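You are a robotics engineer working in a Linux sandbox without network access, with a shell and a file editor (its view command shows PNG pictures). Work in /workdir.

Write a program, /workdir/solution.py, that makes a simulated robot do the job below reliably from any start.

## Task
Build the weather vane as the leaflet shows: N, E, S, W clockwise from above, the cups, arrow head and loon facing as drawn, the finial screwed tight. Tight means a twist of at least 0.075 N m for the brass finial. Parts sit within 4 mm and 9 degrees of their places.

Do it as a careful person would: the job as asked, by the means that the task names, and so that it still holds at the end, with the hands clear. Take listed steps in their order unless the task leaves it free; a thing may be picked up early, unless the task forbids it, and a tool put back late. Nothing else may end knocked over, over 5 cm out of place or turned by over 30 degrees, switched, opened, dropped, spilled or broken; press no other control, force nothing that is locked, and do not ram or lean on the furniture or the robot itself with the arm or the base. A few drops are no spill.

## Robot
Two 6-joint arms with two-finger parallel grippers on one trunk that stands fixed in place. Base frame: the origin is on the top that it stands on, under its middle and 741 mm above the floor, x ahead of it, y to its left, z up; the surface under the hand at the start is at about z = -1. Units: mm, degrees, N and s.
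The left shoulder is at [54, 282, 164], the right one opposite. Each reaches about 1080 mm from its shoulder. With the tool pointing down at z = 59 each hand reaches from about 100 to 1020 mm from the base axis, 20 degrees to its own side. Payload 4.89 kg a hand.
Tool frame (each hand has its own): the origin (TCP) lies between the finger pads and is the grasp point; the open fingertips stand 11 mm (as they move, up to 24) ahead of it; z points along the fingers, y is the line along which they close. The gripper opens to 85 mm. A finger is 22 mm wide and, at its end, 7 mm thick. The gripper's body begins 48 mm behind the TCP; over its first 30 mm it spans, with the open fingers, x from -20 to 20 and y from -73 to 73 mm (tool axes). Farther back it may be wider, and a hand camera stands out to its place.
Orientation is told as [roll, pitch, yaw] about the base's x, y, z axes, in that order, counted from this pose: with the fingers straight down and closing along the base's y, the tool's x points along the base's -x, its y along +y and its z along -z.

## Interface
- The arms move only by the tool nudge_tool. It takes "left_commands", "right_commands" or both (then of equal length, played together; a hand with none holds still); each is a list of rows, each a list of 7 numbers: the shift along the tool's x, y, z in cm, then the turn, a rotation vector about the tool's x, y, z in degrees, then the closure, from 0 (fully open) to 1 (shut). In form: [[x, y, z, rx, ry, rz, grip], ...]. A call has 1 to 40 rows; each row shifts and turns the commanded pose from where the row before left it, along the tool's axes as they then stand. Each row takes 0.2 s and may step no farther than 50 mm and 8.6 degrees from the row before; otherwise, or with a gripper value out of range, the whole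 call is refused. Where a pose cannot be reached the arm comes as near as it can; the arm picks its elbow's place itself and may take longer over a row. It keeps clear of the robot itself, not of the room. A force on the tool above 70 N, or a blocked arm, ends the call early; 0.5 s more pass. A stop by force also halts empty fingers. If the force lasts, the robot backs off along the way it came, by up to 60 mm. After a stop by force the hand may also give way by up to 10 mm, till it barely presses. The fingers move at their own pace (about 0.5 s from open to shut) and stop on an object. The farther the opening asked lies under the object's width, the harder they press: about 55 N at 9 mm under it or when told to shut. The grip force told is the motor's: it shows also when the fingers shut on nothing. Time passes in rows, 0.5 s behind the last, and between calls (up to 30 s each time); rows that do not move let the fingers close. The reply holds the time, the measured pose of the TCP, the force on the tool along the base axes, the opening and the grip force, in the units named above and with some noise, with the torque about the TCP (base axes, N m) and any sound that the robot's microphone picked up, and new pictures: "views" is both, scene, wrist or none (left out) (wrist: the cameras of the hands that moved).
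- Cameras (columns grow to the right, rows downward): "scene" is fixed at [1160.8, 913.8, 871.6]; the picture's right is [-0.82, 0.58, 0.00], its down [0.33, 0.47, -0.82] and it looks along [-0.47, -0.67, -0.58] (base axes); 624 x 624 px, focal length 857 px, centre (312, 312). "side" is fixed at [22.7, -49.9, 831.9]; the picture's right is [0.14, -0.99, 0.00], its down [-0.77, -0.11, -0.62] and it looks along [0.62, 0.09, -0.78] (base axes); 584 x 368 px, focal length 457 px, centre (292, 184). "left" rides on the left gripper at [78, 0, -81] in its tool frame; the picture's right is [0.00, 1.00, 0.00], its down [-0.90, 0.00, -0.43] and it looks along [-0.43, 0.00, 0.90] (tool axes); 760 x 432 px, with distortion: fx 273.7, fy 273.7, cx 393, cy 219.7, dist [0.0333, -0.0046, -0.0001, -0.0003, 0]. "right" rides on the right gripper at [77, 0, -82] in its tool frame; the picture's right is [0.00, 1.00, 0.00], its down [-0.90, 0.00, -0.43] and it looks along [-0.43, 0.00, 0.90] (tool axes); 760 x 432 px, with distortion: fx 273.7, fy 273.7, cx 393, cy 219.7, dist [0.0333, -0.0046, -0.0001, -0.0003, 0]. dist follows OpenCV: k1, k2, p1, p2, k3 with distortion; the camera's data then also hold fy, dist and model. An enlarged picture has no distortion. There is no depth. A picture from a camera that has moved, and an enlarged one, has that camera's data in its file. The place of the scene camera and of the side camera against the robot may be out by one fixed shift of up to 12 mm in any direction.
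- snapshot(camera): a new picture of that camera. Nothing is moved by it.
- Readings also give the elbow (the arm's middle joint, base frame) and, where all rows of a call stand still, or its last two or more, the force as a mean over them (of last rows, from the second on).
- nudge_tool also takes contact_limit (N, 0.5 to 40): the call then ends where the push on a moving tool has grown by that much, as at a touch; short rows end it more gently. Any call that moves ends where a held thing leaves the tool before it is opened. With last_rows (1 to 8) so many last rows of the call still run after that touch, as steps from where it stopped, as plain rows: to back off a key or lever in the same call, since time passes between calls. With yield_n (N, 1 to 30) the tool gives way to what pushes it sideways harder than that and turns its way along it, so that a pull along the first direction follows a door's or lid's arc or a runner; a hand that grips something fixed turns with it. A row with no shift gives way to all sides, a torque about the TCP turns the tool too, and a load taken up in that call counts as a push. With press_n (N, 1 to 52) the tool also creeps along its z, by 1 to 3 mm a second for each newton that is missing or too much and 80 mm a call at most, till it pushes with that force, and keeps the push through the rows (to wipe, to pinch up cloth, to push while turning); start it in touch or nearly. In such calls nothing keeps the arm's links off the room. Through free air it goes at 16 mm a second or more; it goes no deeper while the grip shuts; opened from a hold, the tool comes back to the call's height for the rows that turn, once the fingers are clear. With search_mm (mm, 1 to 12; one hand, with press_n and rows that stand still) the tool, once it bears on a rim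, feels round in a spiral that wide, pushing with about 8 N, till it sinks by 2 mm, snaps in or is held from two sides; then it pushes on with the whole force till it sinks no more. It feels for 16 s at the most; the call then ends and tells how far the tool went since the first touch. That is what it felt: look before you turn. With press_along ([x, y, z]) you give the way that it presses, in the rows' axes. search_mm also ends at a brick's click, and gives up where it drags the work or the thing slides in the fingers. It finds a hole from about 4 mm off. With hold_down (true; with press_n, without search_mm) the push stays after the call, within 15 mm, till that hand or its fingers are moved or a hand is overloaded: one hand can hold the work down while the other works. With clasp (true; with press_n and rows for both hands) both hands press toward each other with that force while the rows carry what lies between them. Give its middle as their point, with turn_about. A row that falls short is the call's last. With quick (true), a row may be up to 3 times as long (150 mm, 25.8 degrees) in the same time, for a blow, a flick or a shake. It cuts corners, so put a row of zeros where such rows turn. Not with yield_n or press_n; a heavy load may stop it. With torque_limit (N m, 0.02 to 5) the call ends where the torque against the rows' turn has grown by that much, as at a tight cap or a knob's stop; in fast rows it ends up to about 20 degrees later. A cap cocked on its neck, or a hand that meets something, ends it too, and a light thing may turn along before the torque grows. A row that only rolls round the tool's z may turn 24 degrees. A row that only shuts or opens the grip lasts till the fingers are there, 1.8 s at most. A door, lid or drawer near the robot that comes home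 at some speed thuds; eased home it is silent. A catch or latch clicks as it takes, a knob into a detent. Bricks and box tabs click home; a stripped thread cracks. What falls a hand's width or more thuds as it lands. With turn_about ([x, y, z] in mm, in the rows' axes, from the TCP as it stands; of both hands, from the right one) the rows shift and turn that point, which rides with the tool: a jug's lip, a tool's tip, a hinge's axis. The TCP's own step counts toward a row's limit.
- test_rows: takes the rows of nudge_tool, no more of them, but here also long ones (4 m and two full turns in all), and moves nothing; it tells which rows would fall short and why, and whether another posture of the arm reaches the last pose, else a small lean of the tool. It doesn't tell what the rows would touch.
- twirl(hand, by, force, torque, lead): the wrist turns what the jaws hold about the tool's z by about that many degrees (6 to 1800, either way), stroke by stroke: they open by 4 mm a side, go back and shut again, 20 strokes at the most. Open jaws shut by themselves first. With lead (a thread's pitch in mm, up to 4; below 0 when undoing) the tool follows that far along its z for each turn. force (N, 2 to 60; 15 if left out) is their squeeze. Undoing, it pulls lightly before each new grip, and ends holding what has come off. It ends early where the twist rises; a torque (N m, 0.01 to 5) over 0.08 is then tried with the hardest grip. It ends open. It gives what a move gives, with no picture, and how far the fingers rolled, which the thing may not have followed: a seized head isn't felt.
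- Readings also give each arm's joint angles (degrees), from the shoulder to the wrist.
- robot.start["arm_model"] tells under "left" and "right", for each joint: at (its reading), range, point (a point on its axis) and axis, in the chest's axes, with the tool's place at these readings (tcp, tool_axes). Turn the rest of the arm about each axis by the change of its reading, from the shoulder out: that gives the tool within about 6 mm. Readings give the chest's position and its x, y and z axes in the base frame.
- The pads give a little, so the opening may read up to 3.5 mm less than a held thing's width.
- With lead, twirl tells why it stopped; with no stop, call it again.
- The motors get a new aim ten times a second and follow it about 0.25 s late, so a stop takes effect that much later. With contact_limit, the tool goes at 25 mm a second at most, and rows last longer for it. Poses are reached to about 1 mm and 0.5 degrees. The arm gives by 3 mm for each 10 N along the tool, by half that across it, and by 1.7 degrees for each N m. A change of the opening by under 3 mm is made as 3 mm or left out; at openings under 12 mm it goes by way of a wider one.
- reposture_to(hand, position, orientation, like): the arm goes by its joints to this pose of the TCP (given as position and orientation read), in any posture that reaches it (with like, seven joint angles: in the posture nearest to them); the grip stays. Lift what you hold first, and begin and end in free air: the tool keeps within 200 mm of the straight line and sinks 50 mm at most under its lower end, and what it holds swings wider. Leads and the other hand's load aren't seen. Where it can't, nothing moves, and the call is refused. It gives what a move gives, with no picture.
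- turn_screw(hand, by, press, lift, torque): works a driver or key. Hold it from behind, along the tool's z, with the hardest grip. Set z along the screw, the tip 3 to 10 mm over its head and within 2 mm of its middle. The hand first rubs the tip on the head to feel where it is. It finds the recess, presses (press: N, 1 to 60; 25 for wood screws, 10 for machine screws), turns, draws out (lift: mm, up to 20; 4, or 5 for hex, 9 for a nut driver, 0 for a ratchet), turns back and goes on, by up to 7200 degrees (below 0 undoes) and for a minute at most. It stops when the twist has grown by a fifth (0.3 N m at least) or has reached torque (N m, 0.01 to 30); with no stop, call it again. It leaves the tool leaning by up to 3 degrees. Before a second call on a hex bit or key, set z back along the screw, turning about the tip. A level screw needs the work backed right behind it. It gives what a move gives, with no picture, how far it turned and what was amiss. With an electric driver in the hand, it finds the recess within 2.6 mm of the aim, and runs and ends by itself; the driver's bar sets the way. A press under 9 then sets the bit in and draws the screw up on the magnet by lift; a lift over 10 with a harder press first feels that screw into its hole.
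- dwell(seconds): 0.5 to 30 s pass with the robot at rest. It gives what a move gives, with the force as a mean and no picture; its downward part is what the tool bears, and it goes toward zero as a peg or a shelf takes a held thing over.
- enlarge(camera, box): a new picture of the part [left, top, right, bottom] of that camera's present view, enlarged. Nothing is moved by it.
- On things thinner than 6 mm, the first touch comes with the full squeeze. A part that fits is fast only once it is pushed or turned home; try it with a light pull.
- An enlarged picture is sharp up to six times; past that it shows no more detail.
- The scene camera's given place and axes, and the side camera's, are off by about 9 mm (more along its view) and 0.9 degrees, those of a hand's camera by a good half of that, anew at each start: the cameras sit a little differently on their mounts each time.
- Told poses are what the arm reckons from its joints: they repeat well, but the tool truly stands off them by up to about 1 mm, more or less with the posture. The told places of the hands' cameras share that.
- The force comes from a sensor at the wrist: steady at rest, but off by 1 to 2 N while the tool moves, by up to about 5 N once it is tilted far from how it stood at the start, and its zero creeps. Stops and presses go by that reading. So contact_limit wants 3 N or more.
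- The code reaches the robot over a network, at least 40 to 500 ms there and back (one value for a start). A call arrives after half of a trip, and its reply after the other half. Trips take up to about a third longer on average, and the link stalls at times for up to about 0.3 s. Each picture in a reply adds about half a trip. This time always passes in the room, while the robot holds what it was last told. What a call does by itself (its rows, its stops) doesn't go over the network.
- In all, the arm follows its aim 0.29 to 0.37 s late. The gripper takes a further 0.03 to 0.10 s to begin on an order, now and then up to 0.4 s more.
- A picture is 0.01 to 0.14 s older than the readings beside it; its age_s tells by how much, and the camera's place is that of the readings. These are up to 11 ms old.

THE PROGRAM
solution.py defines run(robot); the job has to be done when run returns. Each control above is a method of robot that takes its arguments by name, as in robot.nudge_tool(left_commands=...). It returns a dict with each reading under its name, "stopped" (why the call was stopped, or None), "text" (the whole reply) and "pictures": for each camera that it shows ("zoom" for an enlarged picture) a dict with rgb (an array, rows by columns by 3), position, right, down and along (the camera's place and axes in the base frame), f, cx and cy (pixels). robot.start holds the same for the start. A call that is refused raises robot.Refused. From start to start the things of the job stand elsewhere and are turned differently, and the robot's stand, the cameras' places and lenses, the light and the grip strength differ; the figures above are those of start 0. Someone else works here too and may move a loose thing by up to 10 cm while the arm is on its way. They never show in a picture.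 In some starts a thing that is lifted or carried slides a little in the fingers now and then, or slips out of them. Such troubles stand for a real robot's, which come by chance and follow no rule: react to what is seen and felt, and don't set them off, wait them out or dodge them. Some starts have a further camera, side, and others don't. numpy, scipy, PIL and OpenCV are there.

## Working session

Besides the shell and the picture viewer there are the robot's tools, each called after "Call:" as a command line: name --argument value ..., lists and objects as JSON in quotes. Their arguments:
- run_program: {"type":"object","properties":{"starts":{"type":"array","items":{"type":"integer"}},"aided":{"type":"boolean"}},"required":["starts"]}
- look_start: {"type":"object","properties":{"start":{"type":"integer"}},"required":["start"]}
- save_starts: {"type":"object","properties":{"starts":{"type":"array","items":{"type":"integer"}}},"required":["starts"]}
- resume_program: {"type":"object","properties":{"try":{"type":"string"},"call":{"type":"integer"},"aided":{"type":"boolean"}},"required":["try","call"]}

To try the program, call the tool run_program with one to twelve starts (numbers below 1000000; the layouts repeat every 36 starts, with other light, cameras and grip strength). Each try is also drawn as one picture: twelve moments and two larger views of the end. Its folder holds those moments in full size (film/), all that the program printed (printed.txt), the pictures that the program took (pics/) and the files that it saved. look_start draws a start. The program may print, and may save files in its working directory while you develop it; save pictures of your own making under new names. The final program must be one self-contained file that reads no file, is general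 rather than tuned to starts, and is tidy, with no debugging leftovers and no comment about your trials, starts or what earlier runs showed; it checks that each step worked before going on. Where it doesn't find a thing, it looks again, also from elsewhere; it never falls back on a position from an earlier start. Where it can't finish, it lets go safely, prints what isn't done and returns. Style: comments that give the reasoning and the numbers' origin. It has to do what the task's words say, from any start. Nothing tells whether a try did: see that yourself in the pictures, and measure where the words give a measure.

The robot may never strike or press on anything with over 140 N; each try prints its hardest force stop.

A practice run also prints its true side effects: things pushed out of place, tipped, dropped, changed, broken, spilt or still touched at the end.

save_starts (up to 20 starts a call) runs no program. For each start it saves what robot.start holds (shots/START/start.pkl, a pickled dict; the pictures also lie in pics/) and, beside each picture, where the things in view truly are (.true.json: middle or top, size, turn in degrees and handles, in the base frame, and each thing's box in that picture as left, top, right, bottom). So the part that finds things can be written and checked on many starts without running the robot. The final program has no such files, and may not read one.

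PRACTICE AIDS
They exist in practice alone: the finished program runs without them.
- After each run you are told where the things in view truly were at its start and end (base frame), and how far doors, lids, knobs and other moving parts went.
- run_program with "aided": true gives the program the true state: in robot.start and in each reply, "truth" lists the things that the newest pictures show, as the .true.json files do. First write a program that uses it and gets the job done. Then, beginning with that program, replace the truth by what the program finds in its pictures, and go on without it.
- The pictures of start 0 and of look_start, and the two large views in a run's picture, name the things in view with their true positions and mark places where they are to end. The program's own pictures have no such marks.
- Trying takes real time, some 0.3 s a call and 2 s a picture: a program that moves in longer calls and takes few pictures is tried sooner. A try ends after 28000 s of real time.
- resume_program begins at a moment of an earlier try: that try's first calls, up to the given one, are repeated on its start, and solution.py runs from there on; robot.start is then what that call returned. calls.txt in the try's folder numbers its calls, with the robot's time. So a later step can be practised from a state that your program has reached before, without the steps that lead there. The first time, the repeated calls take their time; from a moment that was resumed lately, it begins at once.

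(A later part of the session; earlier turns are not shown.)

Call:
run_program --starts '[292,293,294,295,296,297,298,299,300,301,302,303]'

```text
start 292: the program ran to its end; ended at 1378 s after 857 calls; force stops 0; side effects: none; picture: runs/042_start292/film.png
truly, at the start (base frame, mm): weather vane foot middle [474.0, 105.0, 116.0], turned 97.0 degrees; copper rain skirt middle [652.0, -157.0, 13.0], turned 97.0 degrees; large copper ball middle [642.0, -70.0, 22.0], turned 97.0 degrees; compass cross middle [459.0, -93.0, 10.0], turned 142.0 degrees; mast sleeve middle [578.0, -147.0, 28.0], turned 97.0 degrees; cup rotor middle [410.0, 303.0, 14.0], turned 97.0 degrees; small copper ball middle [518.0, 306.0, 16.0], turned 97.0 degrees; brass thrust ring middle [508.0, 393.0, 15.0], turned 97.0 degrees; vane bar middle [628.0, 124.0, 14.0], turned 97.0 degrees; north letter middle [519.0, -266.0, 31.0], turned 97.0 degrees; east letter middle [673.0, -248.0, 31.0], turned 97.0 degrees; south letter middle [596.0, -257.0, 31.0], turned 97.0 degrees; west letter middle [442.0, -276.0, 31.0], turned 97.0 degrees; wind cup middle [354.0, 472.0, 31.0], turned 97.0 degrees; wind cup middle [426.0, 481.0, 31.0], turned 97.0 degrees; wind cup middle [499.0, 489.0, 31.0], turned 97.0 degrees
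truly, at the end (base frame, mm): weather vane foot middle [475.0, 105.0, 116.0], turned 97.0 degrees; copper rain skirt middle [475.0, 105.0, 35.0], turned 73.0 degrees; large copper ball middle [476.0, 106.0, 63.0], turned 119.0 degrees; compass cross middle [475.0, 106.0, 88.0], turned 97.0 degrees; mast sleeve middle [475.0, 105.0, 119.0], turned 77.0 degrees; cup rotor middle [489.0, 107.0, 154.0], turned 97.0 degrees; small copper ball middle [475.0, 105.0, 177.0], turned 68.0 degrees; brass thrust ring middle [475.0, 106.0, 194.0], turned 61.0 degrees; vane bar middle [475.0, 105.0, 209.0], turned -80.0 degrees; north letter middle [398.0, 96.0, 108.0], turned -171.0 degrees; east letter middle [465.0, 183.0, 108.0], turned 96.0 degrees; south letter middle [552.0, 115.0, 108.0], turned 7.0 degrees; west letter middle [485.0, 28.0, 108.0], turned -83.0 degrees; wind cup middle [443.0, 153.0, 170.0], turned 126.0 degrees; wind cup middle [534.0, 110.0, 170.0], turned 7.0 degrees; wind cup middle [451.0, 53.0, 171.0], turned -113.0 degrees
The finial is tight, at 0.18 N m.
The weather vane is built.

start 293: the program ran to its end; ended at 1494 s after 885 calls; force stops 0; side effects: none; picture: runs/042_start293/film.png
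truly, at the start (base frame, mm): weather vane foot middle [476.0, 107.0, 114.0], turned 95.0 degrees; copper rain skirt middle [648.0, -159.0, 11.0], turned 95.0 degrees; large copper ball middle [640.0, -72.0, 20.0], turned 95.0 degrees; compass cross middle [456.0, -90.0, 8.0], turned 140.0 degrees; mast sleeve middle [574.0, -147.0, 25.0], turned 95.0 degrees; cup rotor middle [417.0, 307.0, 12.0], turned 95.0 degrees; small copper ball middle [526.0, 307.0, 14.0], turned 95.0 degrees; brass thrust ring middle [517.0, 394.0, 13.0], turned 95.0 degrees; vane bar middle [631.0, 122.0, 12.0], turned 95.0 degrees; north letter middle [512.0, -265.0, 28.0], turned 95.0 degrees; east letter middle [667.0, -250.0, 28.0], turned 95.0 degrees; south letter middle [589.0, -258.0, 28.0], turned 95.0 degrees; west letter middle [435.0, -272.0, 28.0], turned 95.0 degrees; wind cup middle [365.0, 477.0, 28.0], turned 95.0 degrees; wind cup middle [438.0, 484.0, 28.0], turned 95.0 degrees; wind cup middle [510.0, 491.0, 28.0], turned 95.0 degrees
truly, at the end (base frame, mm): weather vane foot middle [476.0, 107.0, 114.0], turned 95.0 degrees; copper rain skirt middle [477.0, 106.0, 32.0], turned 71.0 degrees; large copper ball middle [476.0, 107.0, 60.0], turned 27.0 degrees; compass cross middle [476.0, 107.0, 86.0], turned 95.0 degrees; mast sleeve middle [477.0, 107.0, 117.0], turned 143.0 degrees; cup rotor middle [490.0, 108.0, 152.0], turned 96.0 degrees; small copper ball middle [476.0, 106.0, 175.0], turned 67.0 degrees; brass thrust ring middle [477.0, 107.0, 191.0], turned 76.0 degrees; vane bar middle [476.0, 107.0, 206.0], turned -85.0 degrees; north letter middle [399.0, 100.0, 106.0], turned -176.0 degrees; east letter middle [469.0, 184.0, 106.0], turned 95.0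 degrees; south letter middle [554.0, 114.0, 106.0], turned 4.0 degrees; west letter middle [484.0, 29.0, 106.0], turned -85.0 degrees; wind cup middle [535.0, 110.0, 168.0], turned 7.0 degrees; wind cup middle [444.0, 154.0, 168.0], turned 126.0 degrees; wind cup middle [451.0, 54.0, 168.0], turned -113.0 degrees
Trying again, since the large ball is no longer where it was.
The finial is tight, at 0.17 N m.
The weather vane is built.

start 294: the program ran to its end; ended at 1605 s after 867 calls; force stops 0; side effects: none; picture: runs/042_start294/film.png
truly, at the start (base frame, mm): weather vane foot middle [488.0, 114.0, 125.0], turned 98.0 degrees; copper rain skirt middle [678.0, -151.0, 19.0], turned 98.0 degrees; large copper ball middle [665.0, -62.0, 28.0], turned 98.0 degrees; compass cross middle [478.0, -89.0, 16.0], turned 143.0 degrees; mast sleeve middle [601.0, -142.0, 34.0], turned 98.0 degrees; cup rotor middle [417.0, 315.0, 20.0], turned 98.0 degrees; small copper ball middle [529.0, 322.0, 22.0], turned 98.0 degrees; brass thrust ring middle [516.0, 410.0, 21.0], turned 98.0 degrees; vane bar middle [646.0, 137.0, 20.0], turned 98.0 degrees; north letter middle [544.0, -266.0, 37.0], turned 98.0 degrees; east letter middle [702.0, -243.0, 37.0], turned 98.0 degrees; south letter middle [623.0, -254.0, 37.0], turned 98.0 degrees; west letter middle [465.0, -277.0, 37.0], turned 98.0 degrees; wind cup middle [356.0, 488.0, 37.0], turned 98.0 degrees; wind cup middle [430.0, 499.0, 37.0], turned 98.0 degrees; wind cup middle [504.0, 509.0, 37.0], turned 98.0 degrees
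truly, at the end (base frame, mm): weather vane foot middle [488.0, 114.0, 125.0], turned 98.0 degrees; copper rain skirt middle [489.0, 114.0, 41.0], turned 72.0 degrees; large copper ball middle [488.0, 114.0, 70.0], turned 125.0 degrees; compass cross middle [488.0, 114.0, 95.0], turned 98.0 degrees; mast sleeve middle [489.0, 114.0, 127.0], turned 111.0 degrees; cup rotor middle [501.0, 116.0, 163.0], turned 102.0 degrees; small copper ball middle [488.0, 114.0, 187.0], turned 83.0 degrees; brass thrust ring middle [489.0, 115.0, 204.0], turned 72.0 degrees; vane bar middle [488.0, 114.0, 219.0], turned -83.0 degrees; north letter middle [409.0, 104.0, 116.0], turned -171.0 degrees; east letter middle [478.0, 193.0, 116.0], turned 98.0 degrees; south letter middle [567.0, 125.0, 116.0], turned 8.0 degrees; west letter middle [499.0, 36.0, 116.0], turned -82.0 degrees; wind cup middle [450.0, 160.0, 180.0], turned 132.0 degrees; wind cup middle [467.0, 58.0, 180.0], turned -110.0 degrees; wind cup middle [547.0, 124.0, 180.0], turned 12.0 degrees
The finial is tight, at 0.23 N m.
The weather vane is built.

start 295: the program ran to its end; ended at 1499 s after 894 calls; force stops 0; side effects: none; picture: runs/042_start295/film.png
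truly, at the start (base frame, mm): weather vane foot middle [476.0, 139.0, 119.0], turned 101.0 degrees; copper rain skirt middle [671.0, -109.0, 16.0], turned 101.0 degrees; large copper ball middle [655.0, -23.0, 25.0], turned 101.0 degrees; compass cross middle [474.0, -58.0, 13.0], turned 146.0 degrees; mast sleeve middle [596.0, -103.0, 31.0], turned 101.0 degrees; cup rotor middle [398.0, 330.0, 17.0], turned 101.0 degrees; small copper ball middle [505.0, 341.0, 19.0], turned 101.0 degrees; brass thrust ring middle [489.0, 426.0, 18.0], turned 101.0 degrees; vane bar middle [627.0, 168.0, 17.0], turned 101.0 degrees; north letter middle [546.0, -226.0, 34.0], turned 101.0 degrees; east letter middle [698.0, -197.0, 34.0], turned 101.0 degrees; south letter middle [622.0, -212.0, 34.0], turned 101.0 degrees; west letter middle [470.0, -241.0, 34.0], turned 101.0 degrees; wind cup middle [331.0, 494.0, 34.0], turned 101.0 degrees; wind cup middle [402.0, 508.0, 34.0], turned 101.0 degrees; wind cup middle [473.0, 522.0, 34.0], turned 101.0 degrees
truly, at the end (base frame, mm): weather vane foot middle [476.0, 139.0, 119.0], turned 101.0 degrees; copper rain skirt middle [476.0, 139.0, 38.0], turned 80.0 degrees; large copper ball middle [477.0, 139.0, 66.0], turned 122.0 degrees; compass cross middle [477.0, 139.0, 91.0], turned 101.0 degrees; mast sleeve middle [477.0, 139.0, 122.0], turned 110.0 degrees; cup rotor middle [489.0, 141.0, 156.0], turned 100.0 degrees; small copper ball middle [477.0, 139.0, 179.0], turned 78.0 degrees; brass thrust ring middle [477.0, 139.0, 196.0], turned 90.0 degrees; vane bar middle [476.0, 139.0, 211.0], turned -80.0 degrees; north letter middle [401.0, 125.0, 111.0], turned -169.0 degrees; east letter middle [462.0, 215.0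, 111.0], turned 101.0 degrees; south letter middle [553.0, 154.0, 111.0], turned 11.0 degrees; west letter middle [491.0, 63.0, 111.0], turned 101.0 degrees; wind cup middle [442.0, 185.0, 173.0], turned 130.0 degrees; wind cup middle [455.0, 86.0, 173.0], turned -110.0 degrees; wind cup middle [534.0, 147.0, 173.0], turned 10.0 degrees
The finial is tight, at 0.14 N m.
The weather vane is built.

start 296: the program ran to its end; ended at 1376 s after 837 calls; force stops 0; side effects: none; picture: runs/042_start296/film.png
truly, at the start (base frame, mm): weather vane foot middle [497.0, 23.0, 120.0], turned 85.0 degrees; copper rain skirt middle [617.0, -269.0, 17.0], turned 85.0 degrees; large copper ball middle [624.0, -182.0, 26.0], turned 85.0 degrees; compass cross middle [441.0, -166.0, 14.0], turned 130.0 degrees; mast sleeve middle [546.0, -243.0, 32.0], turned 85.0 degrees; cup rotor middle [474.0, 229.0, 18.0], turned 85.0 degrees; small copper ball middle [581.0, 210.0, 20.0], turned 85.0 degrees; brass thrust ring middle [588.0, 297.0, 19.0], turned 85.0 degrees; vane bar middle [651.0, 10.0, 18.0], turned 85.0 degrees; north letter middle [464.0, -348.0, 34.0], turned 85.0 degrees; east letter middle [618.0, -361.0, 34.0], turned 85.0 degrees; south letter middle [541.0, -355.0, 34.0], turned 85.0 degrees; west letter middle [387.0, -341.0, 34.0], turned 85.0 degrees; wind cup middle [455.0, 406.0, 34.0], turned 85.0 degrees; wind cup middle [527.0, 399.0, 34.0], turned 85.0 degrees; wind cup middle [599.0, 393.0, 34.0], turned 85.0 degrees
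truly, at the end (base frame, mm): weather vane foot middle [497.0, 23.0, 120.0], turned 85.0 degrees; copper rain skirt middle [498.0, 23.0, 38.0], turned 75.0 degrees; large copper ball middle [497.0, 23.0, 66.0], turned 106.0 degrees; compass cross middle [497.0, 23.0, 91.0], turned 85.0 degrees; mast sleeve middle [497.0, 24.0, 122.0], turned 77.0 degrees; cup rotor middle [510.0, 22.0, 157.0], turned 85.0 degrees; small copper ball middle [497.0, 23.0, 180.0], turned 60.0 degrees; brass thrust ring middle [497.0, 24.0, 197.0], turned 54.0 degrees; vane bar middle [497.0, 23.0, 212.0], turned -94.0 degrees; north letter middle [419.0, 30.0, 112.0], turned 175.0 degrees; east letter middle [503.0, 100.0, 112.0], turned 84.0 degrees; south letter middle [573.0, 17.0, 112.0], turned -5.0 degrees; west letter middle [490.0, -54.0, 112.0], turned -95.0 degrees; wind cup middle [462.0, -23.0, 174.0], turned -125.0 degrees; wind cup middle [555.0, 16.0, 174.0], turned -5.0 degrees; wind cup middle [474.0, 77.0, 174.0], turned 115.0 degrees
Trying again, since the rotor is no longer where it was.
The finial is tight, at 0.19 N m.
The weather vane is built.

start 297: the program ran to its end; ended at 1361 s after 845 calls; force stops 0; side effects: none; picture: runs/042_start297/film.png
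truly, at the start (base frame, mm): weather vane foot middle [505.0, 13.0, 112.0], turned 87.0 degrees; copper rain skirt middle [638.0, -276.0, 9.0], turned 87.0 degrees; large copper ball middle [642.0, -188.0, 18.0], turned 87.0 degrees; compass cross middle [457.0, -180.0, 6.0], turned 132.0 degrees; mast sleeve middle [566.0, -253.0, 23.0], turned 87.0 degrees; cup rotor middle [473.0, 219.0, 10.0], turned 87.0 degrees; small copper ball middle [581.0, 204.0, 12.0], turned 87.0 degrees; brass thrust ring middle [585.0, 292.0, 11.0], turned 87.0 degrees; vane bar middle [660.0, 6.0, 10.0], turned 87.0 degrees; north letter middle [488.0, -362.0, 26.0], turned 87.0 degrees; east letter middle [644.0, -368.0, 26.0], turned 87.0 degrees; south letter middle [566.0, -365.0, 26.0], turned 87.0 degrees; west letter middle [411.0, -358.0, 26.0], turned 87.0 degrees; wind cup middle [446.0, 395.0, 26.0], turned 87.0 degrees; wind cup middle [519.0, 392.0, 26.0], turned 87.0 degrees; wind cup middle [592.0, 389.0, 26.0], turned 87.0 degrees
truly, at the end (base frame, mm): weather vane foot middle [505.0, 13.0, 112.0], turned 87.0 degrees; copper rain skirt middle [506.0, 13.0, 30.0], turned 79.0 degrees; large copper ball middle [505.0, 13.0, 58.0], turned 111.0 degrees; compass cross middle [505.0, 13.0, 83.0], turned 87.0 degrees; mast sleeve middle [505.0, 13.0, 114.0], turned 137.0 degrees; cup rotor middle [518.0, 13.0, 149.0], turned 88.0 degrees; small copper ball middle [505.0, 14.0, 173.0], turned 61.0 degrees; brass thrust ring middle [505.0, 13.0, 189.0], turned 38.0 degrees; vane bar middle [505.0, 13.0, 204.0], turned -92.0 degrees; north letter middle [428.0, 17.0, 104.0], turned 177.0 degrees; east letter middle [509.0, 91.0, 104.0], turned 87.0 degrees;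 south letter middle [582.0, 10.0, 104.0], turned -3.0 degrees; west letter middle [501.0, -65.0, 104.0], turned -93.0 degrees; wind cup middle [473.0, -35.0, 166.0], turned -121.0 degrees; wind cup middle [564.0, 9.0, 166.0], turned -1.0 degrees; wind cup middle [480.0, 66.0, 166.0], turned 118.0 degrees
The finial is tight, at 0.18 N m.
The weather vane is built.

start 298: the program ran to its end; ended at 1489 s after 843 calls; force stops 0; side effects: none; picture: runs/042_start298/film.png
truly, at the start (base frame, mm): weather vane foot middle [531.0, 50.0, 110.0], turned 89.0 degrees; copper rain skirt middle [666.0, -223.0, 11.0], turned 89.0 degrees; large copper ball middle [668.0, -139.0, 19.0], turned 89.0 degrees; compass cross middle [491.0, -136.0, 8.0], turned 134.0 degrees; mast sleeve middle [597.0, -203.0, 25.0], turned 89.0 degrees; cup rotor middle [495.0, 246.0, 12.0], turned 89.0 degrees; small copper ball middle [599.0, 235.0, 14.0], turned 89.0 degrees; brass thrust ring middle [601.0, 319.0, 13.0], turned 89.0 degrees; vane bar middle [680.0, 47.0, 12.0], turned 89.0 degrees; north letter middle [525.0, -309.0, 27.0], turned 89.0 degrees; east letter middle [674.0, -311.0, 27.0], turned 89.0 degrees; south letter middle [600.0, -310.0, 27.0], turned 89.0 degrees; west letter middle [451.0, -308.0, 27.0], turned 89.0 degrees; wind cup middle [465.0, 414.0, 27.0], turned 89.0 degrees; wind cup middle [534.0, 413.0, 27.0], turned 89.0 degrees; wind cup middle [604.0, 412.0, 27.0], turned 89.0 degrees
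truly, at the end (base frame, mm): weather vane foot middle [531.0, 50.0, 110.0], turned 89.0 degrees; copper rain skirt middle [531.0, 50.0, 31.0], turned 67.0 degrees; large copper ball middle [531.0, 49.0, 58.0], turned 111.0 degrees; compass cross middle [531.0, 50.0, 82.0], turned 88.0 degrees; mast sleeve middle [531.0, 50.0, 112.0], turned 97.0 degrees; cup rotor middle [544.0, 49.0, 145.0], turned 89.0 degrees; small copper ball middle [531.0, 49.0, 168.0], turned 94.0 degrees; brass thrust ring middle [531.0, 49.0, 184.0], turned 57.0 degrees; vane bar middle [531.0, 50.0, 198.0], turned -91.0 degrees; north letter middle [457.0, 52.0, 102.0], turned 179.0 degrees; east letter middle [533.0, 124.0, 102.0], turned 90.0 degrees; south letter middle [606.0, 47.0, 102.0], turned -2.0 degrees; west letter middle [529.0, -25.0, 102.0], turned -92.0 degrees; wind cup middle [501.0, 3.0, 161.0], turned -121.0 degrees; wind cup middle [507.0, 100.0, 161.0], turned 118.0 degrees; wind cup middle [587.0, 46.0, 161.0], turned -1.0 degrees
The finial is tight, at 0.17 N m.
The weather vane is built.

start 299: the program ran to its end; ended at 1635 s after 867 calls; force stops 0; side effects: none; picture: runs/042_start299/film.png
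truly, at the start (base frame, mm): weather vane foot middle [506.0, 48.0, 118.0], turned 90.0 degrees; copper rain skirt middle [651.0, -237.0, 14.0], turned 90.0 degrees; large copper ball middle [652.0, -149.0, 22.0], turned 90.0 degrees; compass cross middle [465.0, -148.0, 11.0], turned 135.0 degrees; mast sleeve middle [578.0, -217.0, 28.0], turned 90.0 degrees; cup rotor middle [467.0, 254.0, 15.0], turned 90.0 degrees; small copper ball middle [576.0, 244.0, 17.0], turned 90.0 degrees; brass thrust ring middle [577.0, 332.0, 16.0], turned 90.0 degrees; vane bar middle [663.0, 47.0, 15.0], turned 90.0 degrees; north letter middle [503.0, -329.0, 31.0], turned 90.0 degrees; east letter middle [660.0, -330.0, 31.0], turned 90.0 degrees; south letter middle [582.0, -330.0, 31.0], turned 90.0 degrees; west letter middle [425.0, -329.0, 31.0], turned 90.0 degrees; wind cup middle [433.0, 431.0, 31.0], turned 90.0 degrees; wind cup middle [506.0, 431.0, 31.0], turned 90.0 degrees; wind cup middle [580.0, 430.0, 31.0], turned 90.0 degrees
truly, at the end (base frame, mm): weather vane foot middle [506.0, 48.0, 118.0], turned 90.0 degrees; copper rain skirt middle [505.0, 49.0, 35.0], turned 65.0 degrees; large copper ball middle [506.0, 48.0, 64.0], turned 112.0 degrees; compass cross middle [506.0, 48.0, 89.0], turned 90.0 degrees; mast sleeve middle [506.0, 48.0, 120.0], turned 90.0 degrees; cup rotor middle [519.0, 48.0, 156.0], turned 89.0 degrees; small copper ball middle [506.0, 49.0, 179.0], turned 59.0 degrees; brass thrust ring middle [506.0, 48.0, 196.0], turned 54.0 degrees; vane bar middle [506.0, 48.0, 211.0], turned -90.0 degrees; north letter middle [427.0, 49.0, 110.0], turned 179.0 degrees; east letter middle [506.0, 127.0, 110.0], turned 89.0 degrees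; south letter middle [584.0, 48.0, 110.0], turned 0.0 degrees; west letter middle [505.0, -30.0, 110.0], turned -91.0 degrees; wind cup middle [564.0, 45.0, 172.0], turned 0.0 degrees; wind cup middle [473.0, -1.0, 172.0], turned -121.0 degrees; wind cup middle [478.0, 101.0, 172.0], turned 120.0 degrees
The finial is tight, at 0.15 N m.
The weather vane is built.

start 300: the program ran to its end; ended at 1454 s after 856 calls; force stops 0; side effects: none; picture: runs/042_start300/film.png
truly, at the start (base frame, mm): weather vane foot middle [479.0, 124.0, 119.0], turned 102.0 degrees; copper rain skirt middle [682.0, -122.0, 15.0], turned 102.0 degrees; large copper ball middle [663.0, -36.0, 24.0], turned 102.0 degrees; compass cross middle [482.0, -76.0, 12.0], turned 147.0 degrees; mast sleeve middle [606.0, -119.0, 29.0], turned 102.0 degrees; cup rotor middle [396.0, 316.0, 16.0], turned 102.0 degrees; small copper ball middle [505.0, 329.0, 18.0], turned 102.0 degrees; brass thrust ring middle [486.0, 415.0, 17.0], turned 102.0 degrees; vane bar middle [632.0, 157.0, 16.0], turned 102.0 degrees; north letter middle [558.0, -244.0, 32.0], turned 102.0 degrees; east letter middle [711.0, -211.0, 32.0], turned 102.0 degrees; south letter middle [635.0, -228.0, 32.0], turned 102.0 degrees; west letter middle [482.0, -261.0, 32.0], turned 102.0 degrees; wind cup middle [324.0, 481.0, 32.0], turned 102.0 degrees; wind cup middle [396.0, 496.0, 32.0], turned 102.0 degrees; wind cup middle [468.0, 511.0, 32.0], turned 102.0 degrees
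truly, at the end (base frame, mm): weather vane foot middle [478.0, 123.0, 119.0], turned 102.0 degrees; copper rain skirt middle [478.0, 123.0, 36.0], turned 67.0 degrees; large copper ball middle [478.0, 124.0, 65.0], turned 123.0 degrees; compass cross middle [478.0, 123.0, 90.0], turned 102.0 degrees; mast sleeve middle [479.0, 123.0, 121.0], turned 111.0 degrees; cup rotor middle [491.0, 127.0, 157.0], turned 103.0 degrees; small copper ball middle [479.0, 123.0, 180.0], turned 57.0 degrees; brass thrust ring middle [479.0, 123.0, 197.0], turned 19.0 degrees; vane bar middle [478.0, 123.0, 212.0], turned -78.0 degrees; north letter middle [402.0, 108.0, 110.0], turned -168.0 degrees; east letter middle [463.0, 200.0, 110.0], turned 103.0 degrees; south letter middle [555.0, 139.0, 110.0], turned 12.0 degrees; west letter middle [494.0, 47.0, 110.0], turned -78.0 degrees; wind cup middle [460.0, 68.0, 173.0], turned -106.0 degrees; wind cup middle [441.0, 168.0, 173.0], turned 133.0 degrees; wind cup middle [536.0, 135.0, 173.0], turned 14.0 degrees
The finial is tight, at 0.14 N m.
The weather vane is built.

start 301: the program ran to its end; ended at 1667 s after 971 calls; force stops 0; side effects: none; picture: runs/042_start301/film.png
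truly, at the start (base frame, mm): weather vane foot middle [489.0, 51.0, 120.0], turned 86.0 degrees; copper rain skirt middle [617.0, -241.0, 16.0], turned 86.0 degrees; large copper ball middle [623.0, -153.0, 25.0], turned 86.0 degrees; compass cross middle [438.0, -141.0, 13.0], turned 131.0 degrees; mast sleeve middle [546.0, -216.0, 30.0], turned 86.0 degrees; cup rotor middle [461.0, 258.0, 17.0], turned 86.0 degrees; small copper ball middle [569.0, 241.0, 19.0], turned 86.0 degrees; brass thrust ring middle [575.0, 329.0, 18.0], turned 86.0 degrees; vane bar middle [645.0, 41.0, 17.0], turned 86.0 degrees; north letter middle [466.0, -324.0, 33.0], turned 86.0 degrees; east letter middle [621.0, -334.0, 33.0], turned 86.0 degrees; south letter middle [543.0, -329.0, 33.0], turned 86.0 degrees; west letter middle [388.0, -319.0, 33.0], turned 86.0 degrees; wind cup middle [437.0, 435.0, 33.0], turned 86.0 degrees; wind cup middle [510.0, 431.0, 33.0], turned 86.0 degrees; wind cup middle [583.0, 426.0, 33.0], turned 86.0 degrees
truly, at the end (base frame, mm): weather vane foot middle [491.0, 51.0, 120.0], turned 86.0 degrees; copper rain skirt middle [491.0, 51.0, 37.0], turned 80.0 degrees; large copper ball middle [491.0, 50.0, 66.0], turned 124.0 degrees; compass cross middle [491.0, 50.0, 91.0], turned 86.0 degrees; mast sleeve middle [491.0, 50.0, 122.0], turned 95.0 degrees; cup rotor middle [504.0, 50.0, 157.0], turned 87.0 degrees; small copper ball middle [491.0, 50.0, 181.0], turned 50.0 degrees; brass thrust ring middle [491.0, 50.0, 197.0], turned 53.0 degrees; vane bar middle [491.0, 51.0, 212.0], turned -95.0 degrees; north letter middle [413.0, 55.0, 111.0], turned 176.0 degrees; east letter middle [496.0, 128.0, 111.0], turned 86.0 degrees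; south letter middle [569.0, 45.0, 111.0], turned -4.0 degrees; west letter middle [485.0, -27.0, 111.0], turned 86.0 degrees; wind cup middle [457.0, 2.0, 174.0], turned -123.0 degrees; wind cup middle [467.0, 103.0, 174.0], turned 117.0 degrees; wind cup middle [549.0, 45.0, 174.0], turned -3.0 degrees
Trying again, since the skirt has slid too far in the fingers.
Trying again, since the skirt has slid too far in the fingers.
Trying again, since the left arm was stopped: stopped in row 5 (left hand): the held thing left the tool; the commanded pose is now the measured one.
Trying again, since the left arm was stopped: stopped in row 25 (left hand): the held thing left the tool; the commanded pose is now the measured one.
The finial is tight, at 0.22 N m.
The weather vane is built.

start 302: the program ran to its end; ended at 1518 s after 886 calls; force stops 0; side effects: none; picture: runs/042_start302/film.png
truly, at the start (base frame, mm): weather vane foot middle [485.0, 112.0, 114.0], turned 97.0 degrees; copper rain skirt middle [661.0, -143.0, 13.0], turned 97.0 degrees; large copper ball middle [650.0, -58.0, 21.0], turned 97.0 degrees; compass cross middle [471.0, -81.0, 10.0], turned 142.0 degrees; mast sleeve middle [588.0, -133.0, 27.0], turned 97.0 degrees; cup rotor middle [420.0, 305.0, 14.0], turned 97.0 degrees; small copper ball middle [526.0, 309.0, 16.0], turned 97.0 degrees; brass thrust ring middle [515.0, 394.0, 15.0], turned 97.0 degrees; vane bar middle [635.0, 131.0, 14.0], turned 97.0 degrees; north letter middle [531.0, -251.0, 30.0], turned 97.0 degrees; east letter middle [682.0, -231.0, 30.0], turned 97.0 degrees; south letter middle [606.0, -241.0, 30.0], turned 97.0 degrees; west letter middle [456.0, -260.0, 30.0], turned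 97.0 degrees; wind cup middle [364.0, 470.0, 30.0], turned 97.0 degrees; wind cup middle [435.0, 479.0, 30.0], turned 97.0 degrees; wind cup middle [506.0, 488.0, 30.0], turned 97.0 degrees
truly, at the end (base frame, mm): weather vane foot middle [485.0, 112.0, 114.0], turned 97.0 degrees; copper rain skirt middle [485.0, 112.0, 34.0], turned 78.0 degrees; large copper ball middle [485.0, 111.0, 61.0], turned 30.0 degrees; compass cross middle [484.0, 112.0, 86.0], turned 98.0 degrees; mast sleeve middle [485.0, 112.0, 116.0], turned 101.0 degrees; cup rotor middle [497.0, 114.0, 150.0], turned 98.0 degrees; small copper ball middle [485.0, 112.0, 173.0], turned 100.0 degrees; brass thrust ring middle [484.0, 112.0, 189.0], turned 43.0 degrees; vane bar middle [484.0, 112.0, 203.0], turned -82.0 degrees; north letter middle [409.0, 102.0, 105.0], turned -172.0 degrees; east letter middle [474.0, 187.0, 105.0], turned 98.0 degrees; south letter middle [559.0, 122.0, 105.0], turned 8.0 degrees; west letter middle [495.0, 37.0, 105.0], turned -82.0 degrees; wind cup middle [541.0, 118.0, 166.0], turned 8.0 degrees; wind cup middle [451.0, 158.0, 166.0], turned 128.0 degrees; wind cup middle [461.0, 60.0, 166.0], turned -112.0 degrees
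Trying again, since the large ball is no longer where it was.
The finial is tight, at 0.19 N m.
The weather vane is built.

start 303: the program ran to its end; ended at 2133 s after 912 calls; force stops 0; side effects: none; picture: runs/042_start303/film.png
truly, at the start (base frame, mm): weather vane foot middle [455.0, 146.0, 119.0], turned 100.0 degrees; copper rain skirt middle [654.0, -112.0, 13.0], turned 100.0 degrees; large copper ball middle [638.0, -24.0, 22.0], turned 100.0 degrees; compass cross middle [452.0, -57.0, 10.0], turned 145.0 degrees; mast sleeve middle [577.0, -106.0, 28.0], turned 100.0 degrees; cup rotor middle [377.0, 345.0, 14.0], turned 100.0 degrees; small copper ball middle [488.0, 355.0, 16.0], turned 100.0 degrees; brass thrust ring middle [472.0, 443.0, 15.0], turned 100.0 degrees; vane bar middle [612.0, 175.0, 14.0], turned 100.0 degrees; north letter middle [524.0, -232.0, 30.0], turned 100.0 degrees; east letter middle [681.0, -203.0, 30.0], turned 100.0 degrees; south letter middle [602.0, -218.0, 30.0], turned 100.0 degrees; west letter middle [445.0, -246.0, 30.0], turned 100.0 degrees; wind cup middle [310.0, 515.0, 31.0], turned 100.0 degrees; wind cup middle [383.0, 528.0, 31.0], turned 100.0 degrees; wind cup middle [457.0, 542.0, 31.0], turned 100.0 degrees
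truly, at the end (base frame, mm): weather vane foot middle [455.0, 145.0, 119.0], turned 100.0 degrees; copper rain skirt middle [456.0, 145.0, 35.0], turned 77.0 degrees; large copper ball middle [455.0, 145.0, 63.0], turned 109.0 degrees; compass cross middle [455.0, 145.0, 89.0], turned 100.0 degrees; mast sleeve middle [455.0, 145.0, 121.0], turned 103.0 degrees; cup rotor middle [468.0, 147.0, 157.0], turned 101.0 degrees; small copper ball middle [455.0, 145.0, 181.0], turned 80.0 degrees; brass thrust ring middle [455.0, 145.0, 199.0], turned 45.0 degrees; vane bar middle [455.0, 145.0, 213.0], turned -80.0 degrees; north letter middle [376.0, 131.0, 110.0], turned -170.0 degrees; east letter middle [441.0, 223.0, 110.0], turned 101.0 degrees; south letter middle [533.0, 158.0, 110.0], turned 10.0 degrees; west letter middle [468.0, 66.0, 110.0], turned -81.0 degrees; wind cup middle [433.0, 89.0, 174.0], turned -109.0 degrees; wind cup middle [418.0, 192.0, 174.0], turned 131.0 degrees; wind cup middle [514.0, 153.0, 174.0], turned 11.0 degrees
The finial is tight, at 0.15 N m.
The weather vane is built.
```

```bash
cd /workdir; cat src/b_parts.py; ls runs/042_start295 runs/042_start295/film
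```

```text
# ------------------------------------------------------------------------------------------------
# The kit, as measured in enlarged pictures. All of it is larger or smaller by one factor, which
# the foot gives. A part's origin is where it bears on the part below.
# ------------------------------------------------------------------------------------------------

X_AXIS, Y_AXIS = np.eye(3)[:2]
MAST_TOP = 233.0
BOARD = 5.0  # the board's thickness
SOCKET = 14.0  # height of the arms' sockets and of the wooden holders
PEG = 12.5  # length of the square pegs that go into them
CARD, LEAN = 301.7, pose(turn=(-30, 0, 0))  # the leaflet's height and slant


@dataclass
class Design:
    name: str
    solids: list
    rims: list
    fold: int  # in how many turns about z it looks the same; 0 for a round part
    pinches: list  # where the pads may hold it, the best first: (centre, closing direction, width)
    stand: tuple = None  # what it is laid out on, as (solid, height)
    length: float = 0.0  # of a part whose two ends are alike


def foot_solids():
    bolt = carry(spin(30), turned((4.8, 7.4), (4.8, 12), sides=6))
    return [np.vstack([square(126, 0), box(130, 130, (2, 7.4))]),
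            turned((40.2, 7.4), (30, 14)), turned((30, 14), (27, 22)),
            turned((9.9, 22), (9.9, 75), (6.6, 79.5)),
            np.vstack([box(13.8, 13.8, (79.5, 88)), square(10.4, 94)]),
            turned((4.5, 94), (4.5, 222.5), (4.1, 224), (4.1, 231), (3, MAST_TOP), sides=18),
            *(bolt + corner for corner in square(100, 0))]


def rim_solids():
    """The outer 15 mm of the board, about the foot as it is laid out."""
    return [*(box(882, y, (-BOARD, 0)) for y in ((-209, -194), (116, 131))),
            *(box(x, (-209, 131), (-BOARD, 0)) for x in ((-441, -426), (426, 441)))]


def leaflet_solids():
    """A card that leans back by 30 degrees from its lower edge, and the flap that it stands on."""
    return [carry(LEAN, box(421.6, (0, 2), (0, CARD))), box(421.6, (2, 145), (0, 2))]


def tube(name, radius, height):
    solid = turned((radius, 0), (radius, height - 0.6), (radius - 0.6, height))
    holds = np.arange(height - min(height / 2, 11), 0, -14)
    return Design(name, [solid], [(circle(5, height), UP), (circle(5, 0), -UP)], 0,
                  [((0, 0, z), Y_AXIS, 2 * radius) for z in holds], length=height)


def ball(name, radius, height, bore):
    angle = np.linspace(-1, 1, 13) * np.arcsin(height / 2 / radius)
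    solid = turned(*zip(radius * np.cos(angle), height / 2 + radius * np.sin(angle)))
    return Design(name, [solid], [(circle(bore, height), UP), (circle(bore, 0), -UP)], 0,
                  [((0, 0, height / 2), Y_AXIS, 2 * radius)], length=height)


def spider(name, count, length, hub, bore, pinches):
    """A hub with arms that end in sockets."""
    solids, rims = [hub], [(bore, UP)]
    for arm in (spin(360 * k / count) for k in range(count)):
        solids += [carry(arm, box((length - 9, length + 9), 18, (0, SOCKET))),
                   carry(arm, box((10, length - 9), 7.8, (0, 8)))]
        rims.append((carry(arm, square(12.4, SOCKET) + (length, 0, 0)), UP))
    return Design(name, solids, rims, count, pinches)


def pegged(name, solids, fold, pinches, rims=()):
    """An ornament on a collar and a square peg. Lying flat, it can be taken by these too."""
    peg = np.vstack([box(10, 10, (1 - PEG, 0)), square(8, -PEG)])
    pinches = [*pinches, *(((0, y, z), X_AXIS, 16) for y, z in ((5.5, 2), (-5.5, 2), (6.5, 3), (-6.5, 3))),
               ((0, 0, -8), X_AXIS, 10)]
    return Design(name, [peg, box(16, 16, (0, 4)), *solids], list(rims), fold, pinches,
                  (box(18.8, 18.8, (0, SOCKET + 0.2)), SOCKET + 0.2))


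def letter(name, *lines):
    """Strokes of 5.2 x 6 mm with eight-sided ends, on a bar."""
    end = carry(spin(22.5), circle(2.8, 0, 8))[:, :2]
    strokes = [plate(np.vstack([end + a, end + b]), 6) for line in lines for a, b in zip(line, line[1:])]
    return pegged(name, [box(30, 6, (4, 7)), box(16, 6, (7, 9.2)), *strokes], 2 if name == "W" else 1,
                  [((0, 0, 24), Y_AXIS, 6), ((0, 0, 5.5), X_AXIS, 30)])


def cup():
    angle = np.radians(np.arange(0, 90, 12))
    mouth = pose((0, 4, 23), (90, 0, 0))  # the dome points along -y
    return pegged("cup", [carry(mouth, turned(*zip(17 * np.cos(angle), 17 * np.sin(angle)))),
                          box(12, 4, (4, 8))],
                  1, [((0, -4.5, 21), Y_AXIS, 17), ((0, 2, 23), X_AXIS, 34)],
                  [(carry(mouth, circle(15.4, 0)), Y_AXIS)])


def designs():
    hub = turned((12, 0), (12, 21.4), (11.4, 22))
    ring = tube("ring", 11, 8)
    ring.stand = turned((8, 0), (8, 8)), 8.0
    low, mid, top = 11.6, 24.6, 37.6
    loon = [[(-57.7, 16.9), (-39.7, 4), (29.9, 4), (38.8, 11.9), (33.3, 22.8), (5, 30.4), (-24.7, 28.8)],
            [(20.9, 24.8), (34.5, 22), (33.2, 42.7), (20.3, 43.3)],
            [(33.2, 42.7), (20.3, 43.3), (18.2, 46.7), (21, 54.5), (29.7, 57.5), (60.7, 47.7)]]
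    return [
        Design("skirt", [turned((28, 0), (28, 1.8), (15, 9)), turned((15, 9), (15, 20))],
               [(circle(10.4, 20), UP), (circle(10.4, 0), -UP)], 0,
               [((0, 0, 16), Y_AXIS, 30), ((0, 0, 1), Y_AXIS, 56)]),
        ball("large ball", 24, 38, 10.4),
        # The arms stand on the hub's flats, so the pads take it by two corners.
        spider("cross", 4, 80, box(32, 32, (0, 14)), square(14.3, 14),
               [((0, 0, 8), unit(X_AXIS + Y_AXIS), 45.2)]),
        letter("N", [(-11, low), (-11, top), (11, low), (11, top)]),
        letter("S", [(10, top), (-6, top), (-10, top - 6.4), (-6, mid + 0.5), (6, mid - 0.5),
                     (10, low + 6.4), (6, low), (-10, low)]),
        letter("E", [(10, low), (-10, low), (-10, top), (10, top)], [(-10, mid), (5.7, mid)]),
        letter("W", [(-14.3, top), (-7.7, low), (0, 31), (7.7, low), (14.3, top)]),
        tube("sleeve", 11, 50),
        spider("rotor", 3, 60, hub, circle(5, 22), [((0, 0, 16), Y_AXIS, 24), ((0, 0, 16), X_AXIS, 24)]),
        cup(), cup(), cup(),
        ball("small ball", 16, 25.8, 5),
        ring,
        spider("bar", 2, 90, hub, circle(5, 22), [((0, 0, 12), Y_AXIS, 24), ((0, 0, 17), X_AXIS, 24)]),
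        pegged("loon", [plate(outline, 5) for outline in loon], 1, [((0, 0, 18), Y_AXIS, 5)]),
        pegged("arrow", [plate([(-14, 4), (-14, 33.6), (40, 19)], 6), box(12, 5.6, (4, 12))], 1,
               [((0, 0, 19), Y_AXIS, 6), ((13, 0, 19), X_AXIS, 54)]),
        Design("finial", [turned((12.2, 0), (12.2, 11.2)), turned((11, 11.2), (5, 15.3)),
                          turned((5, 15.3), (7, 21.2), (1.2, 35))], [], 0,
               [((0, 0, 5.6), Y_AXIS, 24.4)]),
    ]


def steps():
    """The leaflet's steps in their order: (part, the part that carries it, its place on that).

    The foot's x is east and its y north. A ring of arms is turned as drawn, and so is what stands
    on it: the letters read outwards, the cups' domes lead clockwise, loon and arrow face one way.
    The four letters are one step; they go on in opposite pairs, which keeps the cross balanced.
    """
    def on_mast(name, z, yaw=0):
        return name, "foot", pose((0, 0, z)) @ spin(yaw)

    def on_arm(name, carrier, length, bearing, yaw=0):
        return name, carrier, spin(bearing) @ pose((length, 0, SOCKET)) @ spin(yaw)

    return [on_mast("skirt", 22), on_mast("large ball", 42), on_mast("cross", 80),
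            *(on_arm(name, "cross", 80, bearing) for name, bearing in zip("NSEW", (90, -90, 0, 180))),
            on_mast("sleeve", 94), on_mast("rotor", 144, -90),
            *(on_arm("cup", "rotor", 60, bearing) for bearing in (0, 120, -120)),
            on_mast("small ball", 166), on_mast("ring", 192), on_mast("bar", 200),
            on_arm("loon", "bar", 90, 180, 180), on_arm("arrow", "bar", 90, 0),
            on_mast("finial", 224)]


class Thing:
    """Something on the table: its shape, and its place as last seen (None while that is unknown)."""

    def __init__(self, name, shape, place=None, fold=1, carrier=None, members=()):
        self.name, self.shape, self.place, self.fold = name, shape, place, fold
        self.carrier, self.members = carrier, members

    @property
    def middle(self):
        return carry(self.place, self.shape.middle)

    @property
    def corners(self):
        return carry(self.place, self.shape.corners)


def is_upright(place):
    return angle_between(place[:3, 2], UP) < 35


class Part(Thing):
    def __init__(self, design, scale, carrier, seat):
        super().__init__(design.name, Shape(design.solids, design.rims, scale), None, design.fold, carrier)
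        self.seat = shifted(seat, (scale - 1) * seat[:3, 3])
        # How far it slides down the mast, or into its socket
        self.depth = scale * (MAST_TOP - seat[2, 3] if carrier.name == "foot" else PEG)
        self.thread = self.depth * (design.name == "finial")  # of which it goes so much only by turning
        self.pinches = [(np.multiply(centre, scale), way, width * scale) for centre, way, width in design.pinches]
        self.flips = [np.eye(4)] + [pose((0, 0, design.length * scale), (0, 180, 0))] * (design.length > 0)
        self.stand, self.laid_out = None, np.eye(4)
        if design.stand:
            solid, height = design.stand
            self.stand, self.laid_out = Thing("stand", Shape([solid], scale=scale)), pose((0, 0, height * scale))
        self.rests = self.lying([-UP, *self.shape.stable_sides()])
        self.last_seen = None
        self.seated = self.was_sought = False

    @property
    def target(self):
        return self.carrier.place @ self.seat

    def lying(self, sides):
        """Its poses on the table with these sides down, leaving out those within 15 degrees of another."""
        kept = []
        for side in sides:
            if not kept or (np.array(self.lookalikes(np.eye(4)))[:, :3, :3] @ side @ np.transpose(kept)).max() < 0.966:
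                kept.append(side)
        return [self.shape.lying(side) for side in kept]

    def layings(self):
        """The poses in which it may be let go on the table: an ornament flat, any other part upright.

        That may lean, about the line between the pads, as long as it is sure to fall back on its base.
        """
        if self.stand and self.fold:
            return self.rests[1:]
        base, weight = self.shape.corners[self.shape.corners[:, 2] < 0.1], self.shape.skin.mean(0)
        poses = [self.shape.lying(carry(pose(turn=lean * self.pinches[0][1]), -UP))
                 for lean in (0, 25, -25, 45, -45, 60, -60, 70, -70)]
        return [lie for lie in poses if ((carry(lie, base) - carry(lie, weight))[:, :2] @ lie[:2, 2]).max() > -1e-3]

    def is_over_target(self, place):
        x, y, z = (inverse(self.target) @ place)[:3, 3]
        return is_upright(place) and np.hypot(x, y) < 6 and z > -6

    def was_on_vane(self):
        return (self.last_seen is not None and self.carrier.place is not None
                and (self.is_over_target(self.last_seen) or distance(self.last_seen, self.target)[0] < 40))

    def is_home(self, place):
        """Whether it sits straight and is down; the finial has its thread still to go."""
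        return (self.is_over_target(place) and angle_between(place[:3, 2], self.target[:3, 2]) < 7
                and (inverse(self.target) @ place)[2, 3] < 3 + self.thread)

    def footing(self, place):
        """The stand that hides its lower end where it is laid out, as a list of (shape, pose)."""
        return [(self.stand.shape, place @ inverse(self.laid_out))] if self.stand and is_upright(place) else []

    def stands_at(self, place):
        self.place, self.last_seen, self.was_sought = place, place, False
        if self.footing(place) and self.stand.place is None:
            self.stand.place = place @ inverse(self.laid_out)

    def lookalikes(self, place):
        """The poses, turned about its own z, that are the same as this one to look at."""
        count = self.fold or 24
        return [place @ spin(360 * k / count) for k in range(count)]
runs/042_start295:
calls.txt
film
film.png
pics
printed.txt
solution.py

runs/042_start295/film:
00_0s.png
01_47s.png
02_85s.png
03_192s.png
04_269s.png
05_374s.png
06_520s.png
07_715s.png
08_936s.png
09_1152s.png
10_1345s.png
11_1499s.png
```

```bash
cd /workdir; cat src/e_world.py
```

```text
# ------------------------------------------------------------------------------------------------
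# Keeping clear
# ------------------------------------------------------------------------------------------------

class Room:
    """What one arm has to keep clear of: the things, the board and the other arm."""

    def __init__(self, arm, other, things, level):
        self.arm, self.level = arm, level
        self.cloud = np.vstack([np.empty((0, 3))] + [carry(thing.place, thing.shape.skin) for thing in things])
        self.tree = cKDTree(self.cloud)
        self.other = np.vstack([other.chain.limbs(other.angles), (*carry(other.tool, (20, 0, -60)), 90)])

    def round_shape(self, shape, place):
        """The gap (up to 20 mm) between a placed shape and its surroundings."""
        near = self.tree.query_ball_point(carry(place, shape.middle), shape.radius + 20)
        local = carry(inverse(place), self.cloud[near])
        local = local[((local > shape.corners.min(0) - 20) & (local < shape.corners.max(0) + 20)).all(1)]
        return min(-shape.depth(local).max(initial=-20), carry(place, shape.corners)[:, 2].min() - self.level)

    def round_arm(self, tool):
        """The gap (up to 40 mm) round the arm's links; far below zero where the arm doesn't reach."""
        angles = self.arm.chain.solve(tool)
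        if angles is None:
            return -100.0
        limbs = self.arm.chain.limbs(angles)
        centres, radii = limbs[:, :3], limbs[:, 3]
        to_things = self.tree.query(centres, distance_upper_bound=105)[0]
        # The robot holds its own parts some way apart, and would fall short there.
        to_other = (cdist(centres, self.other[:, :3]) - self.other[:, 3] - 30).min(1)
        own = self.arm.chain.limbs(angles, 5)
        to_itself = (-hand_shape(round(self.arm.gap)).depth(carry(inverse(tool), own[:, :3])) - own[:, 3]).min()
        return min(40, 3 * (to_itself - 15),
                   (np.min([to_things, to_other, centres[:, 2] - self.level], axis=0) - radii).min())

    def clearance(self, tool, sag=0.0):
        """The least gap round arm, hand and load, also if the load sinks so far (mm) in the fingers."""
        load = self.arm.load
        return min(self.round_arm(tool), self.round_shape(hand_shape(round(self.arm.gap)), tool),
                   *(self.round_shape(load.part.shape, shifted(tool @ load.held, -mm * UP)) for mm in {0, sag} if load))

    def turning_points(self, a, b):
        """The poses from a to b such that the wrist rolls the way that its joint allows.

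        It rolls while it is bent by 125 degrees at most; bent further, the camera would meet the forearm.
        """
        first, last = (self.arm.chain.solve(tool) for tool in (a, b))
        if first is None or last is None or np.abs(last - first).max() < (100 if max(first[4], last[4]) < 125 else 20):
            return [b]
        path = []
        for share, rolled in zip((0.2, 0.4, 0.6, 0.8), np.linspace(first[5], last[5], 4)):
            angles = first + share * (last - first)
            tool = self.arm.chain.forward(np.r_[angles[:4], min(angles[4], 125), rolled])[0]
            path.append(shifted(tool, (a + share * (b - a) - tool)[:3, 3]))
        return path + [b]

    def is_clear(self, path, margin):
        """Whether a path keeps the margin; near an end that has less, a little less than that end has."""
        ends = [(tool, self.clearance(tool) - 1.5) for tool in (path[0], path[-1])]
        for a, b in zip(path, path[1:]):
            mm, degrees = distance(a, b)
            for share in np.linspace(0, 1, 2 + int(mm / 12 + degrees / 4))[1:]:
                tool = between(a, b, share)
                needed = min(margin, *(has + 0.05 * distance(tool, end)[0] for end, has in ends))
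                sag = min(margin, *(distance(tool, end)[0] / 5 for end, _ in ends))
                if self.clearance(tool, sag) < needed:
                    return False
        return True

    def way_out(self, tool):
        """From a tight spot up to over the vane's top, stepping aside from what overhangs."""
        path = [tool]
        while path[-1][2, 3] < self.level + 330 and len(path) < 25:
            steps = [shifted(path[-1], step) for step in (20 * UP, *circle(14, 14, 8), *circle(20, 0, 8))]
            path.append(max(steps, key=lambda step: min(self.clearance(step), 14) + 0.15 * step[2, 3]))
        return path

    def route(self, goal):
        """The lowest clear way to the goal, or None."""
        start = self.arm.tool

        def over(tool, share, height):
            tool = tool.copy()
            tool[:3, 3] = *(start + share * (goal - start))[:2, 3], height
            return tool

        def ways():
            yield self.turning_points(start, goal)
            lowest = max(start[2, 3], goal[2, 3])
            for height in np.arange(lowest, max(lowest, 400) + 60, 25):
                for out, on in ((None, 0.7), (0.3, None), (0, None), (None, 1), (0, 1)):
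                    a = start if out is None else over(start, out, height)
                    b = goal if on is None else over(goal, on, height)
                    yield [a] * (out is not None) + self.turning_points(a, b) + [goal] * (on is not None)
            up, down = self.way_out(start), self.way_out(goal)[::-1]
            yield up[1:] + self.turning_points(up[-1], down[0]) + down[1:]

        return next((path for margin in (14, 7) for path in ways()
                     if self.is_clear([start] + path, margin) and self.arm.reaches(path)), None)


# ------------------------------------------------------------------------------------------------
# Choosing a grasp
# ------------------------------------------------------------------------------------------------

PLAY = 6.0  # the pads open by this much on each side of a part
RISE = 55.0  # the hand comes straight down on a part from this high: no part stands higher
STEEPEST = 60  # tilted further, the gripper's body would lie on the board
# Where a pinch may lie on the pad, as (mm from the pad's lower side, mm from its tip)
PAD_SPOTS = [(11, 13), (11, 9), (11, 6.5), (7, 6.5), (11, 4.5), (7, 4.5), (4, 4.5), (11, 3), (4, 3), (3, 2.5), (2, 2)]


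@dataclass
class Plan:
    arm: Arm
    grasp: np.ndarray  # the tool's pose in the part's frame
    pinch: np.ndarray  # where the pads touch it, in the tool's frame
    width: float
    pick: np.ndarray  # the part's pose now and where it goes, out of the equally good ones
    put: np.ndarray


def tilt_of(tool):
    return angle_between(tool[:3, 2], -UP)


def grasps(part, place, target):
    """All the ways to pinch a part, as (its pose, tool pose in its frame, pinch, width), the soundest first."""
    found = []
    if not part.fold:  # a round part is thought of as turned so that its y is level
        place = place @ spin(np.degrees(np.arctan2(place[2, 1], place[2, 0])))
    for flip, (rank, (centre, way, width)), sign, angle in product(
            part.flips, enumerate(part.pinches), (1, -1), range(0, 360, 5)):
        axes = np.eye(4)
        axes[:3, :3] = np.column_stack([np.cross(UP, sign * way), sign * way, -UP])
        axes = axes @ pose(turn=(0, angle, 0))
        pick, put = place @ flip @ axes, target @ axes
        if max(tilt_of(pick), tilt_of(put)) > STEEPEST + 0.5:
            continue
        # An upright hand is best; a tilted one should have its camera on top, out of harm's way.
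        cost = 0.6 * rank + (tilt_of(pick) + tilt_of(put)) / 60 + 0.6 * (pick[2, 0] < -0.1) + (put[2, 0] < -0.1)
        for side, bite in PAD_SPOTS:
            pinch = np.array([(side - 11) * np.sign(pick[2, 0]), 0, fingertip(width) - bite])
            found.append((cost + 8 / side + 8 / bite, place @ flip, pose(centre) @ axes @ pose(-pinch), pinch, width))
    return [grasp[1:] for grasp in sorted(found, key=lambda grasp: grasp[0])]


def least(gaps, needed):
    """The least of the gaps, or the first that is too small."""
    found = np.inf
    for gap in gaps:
        found = min(found, gap)
        if found < needed:
            break
    return found


def ways_down(room, places, grasp, width, rise):
    """Those of a part's poses at which the hand can come down to this grasp, as (merit, pose)."""
    for place in places:
        tool = place @ grasp
        above = [shifted(tool, (0, 0, z)) for z in np.linspace(0, rise, 2 + int(rise / 20))]
        # The body needs more room than the pads: it is measured less well and it swings wider.
        if room.round_shape(fingers_shape(round(width)), tool) < 1:
            continue
        body = least((room.round_shape(body_shape(), tool) for tool in above), 6)
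        if body < 6:
            continue
        fingers = least((room.round_shape(fingers_shape(round(width + 2 * PLAY)), tool) for tool in above), 1)
        if fingers < 1:
            continue
        links = least((room.round_arm(above[k]) for k in (0, -1, len(above) // 2)), 0)
        if links < 0:
            continue
        angles, limits = room.arm.chain.solve(tool), room.arm.chain.range
        strain = (((angles - limits.mean(1)) / np.ptp(limits, axis=1)) ** 2).sum()
        wrist = room.arm.chain.forward(angles)[1][3:, 2].min()
        yield min(fingers, 6) / 3 + body / 7 + min(links, 20) / 20 + min(wrist, 250) / 100 - 4 * strain, place


def choose_grasp(room, part, start, targets, rise):
    """The soundest grasp that the arm can make with the part at the start and at one of the targets, or None.

    The targets differ only by turns about the vertical.
    """
    for place, grasp, pinch, width in grasps(part, start, targets[0]):
        itself = carry(inverse(grasp), part.shape.skin)
        lowest = carry(place @ grasp, hand_shape(round(width)).corners)[:, 2].min()
        if lowest < room.level + 1 or hand_shape(round(width + 2.5)).depth(itself).max() > -0.4:
            continue
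        picks = [pick for pick in part.lookalikes(place) if tilt_of(pick @ grasp) < tilt_of(place @ grasp) + 5]
        ends = [(room, targets, grasp, width, rise), (room, picks, grasp, width, RISE + 15)]
        if all(any(ways_down(*end)) for end in ends):
            put, pick = (max(ways_down(*end), key=lambda way: way[0])[1] for end in ends)
            return Plan(room.arm, grasp, pinch, width, pick, put)
    return None
```

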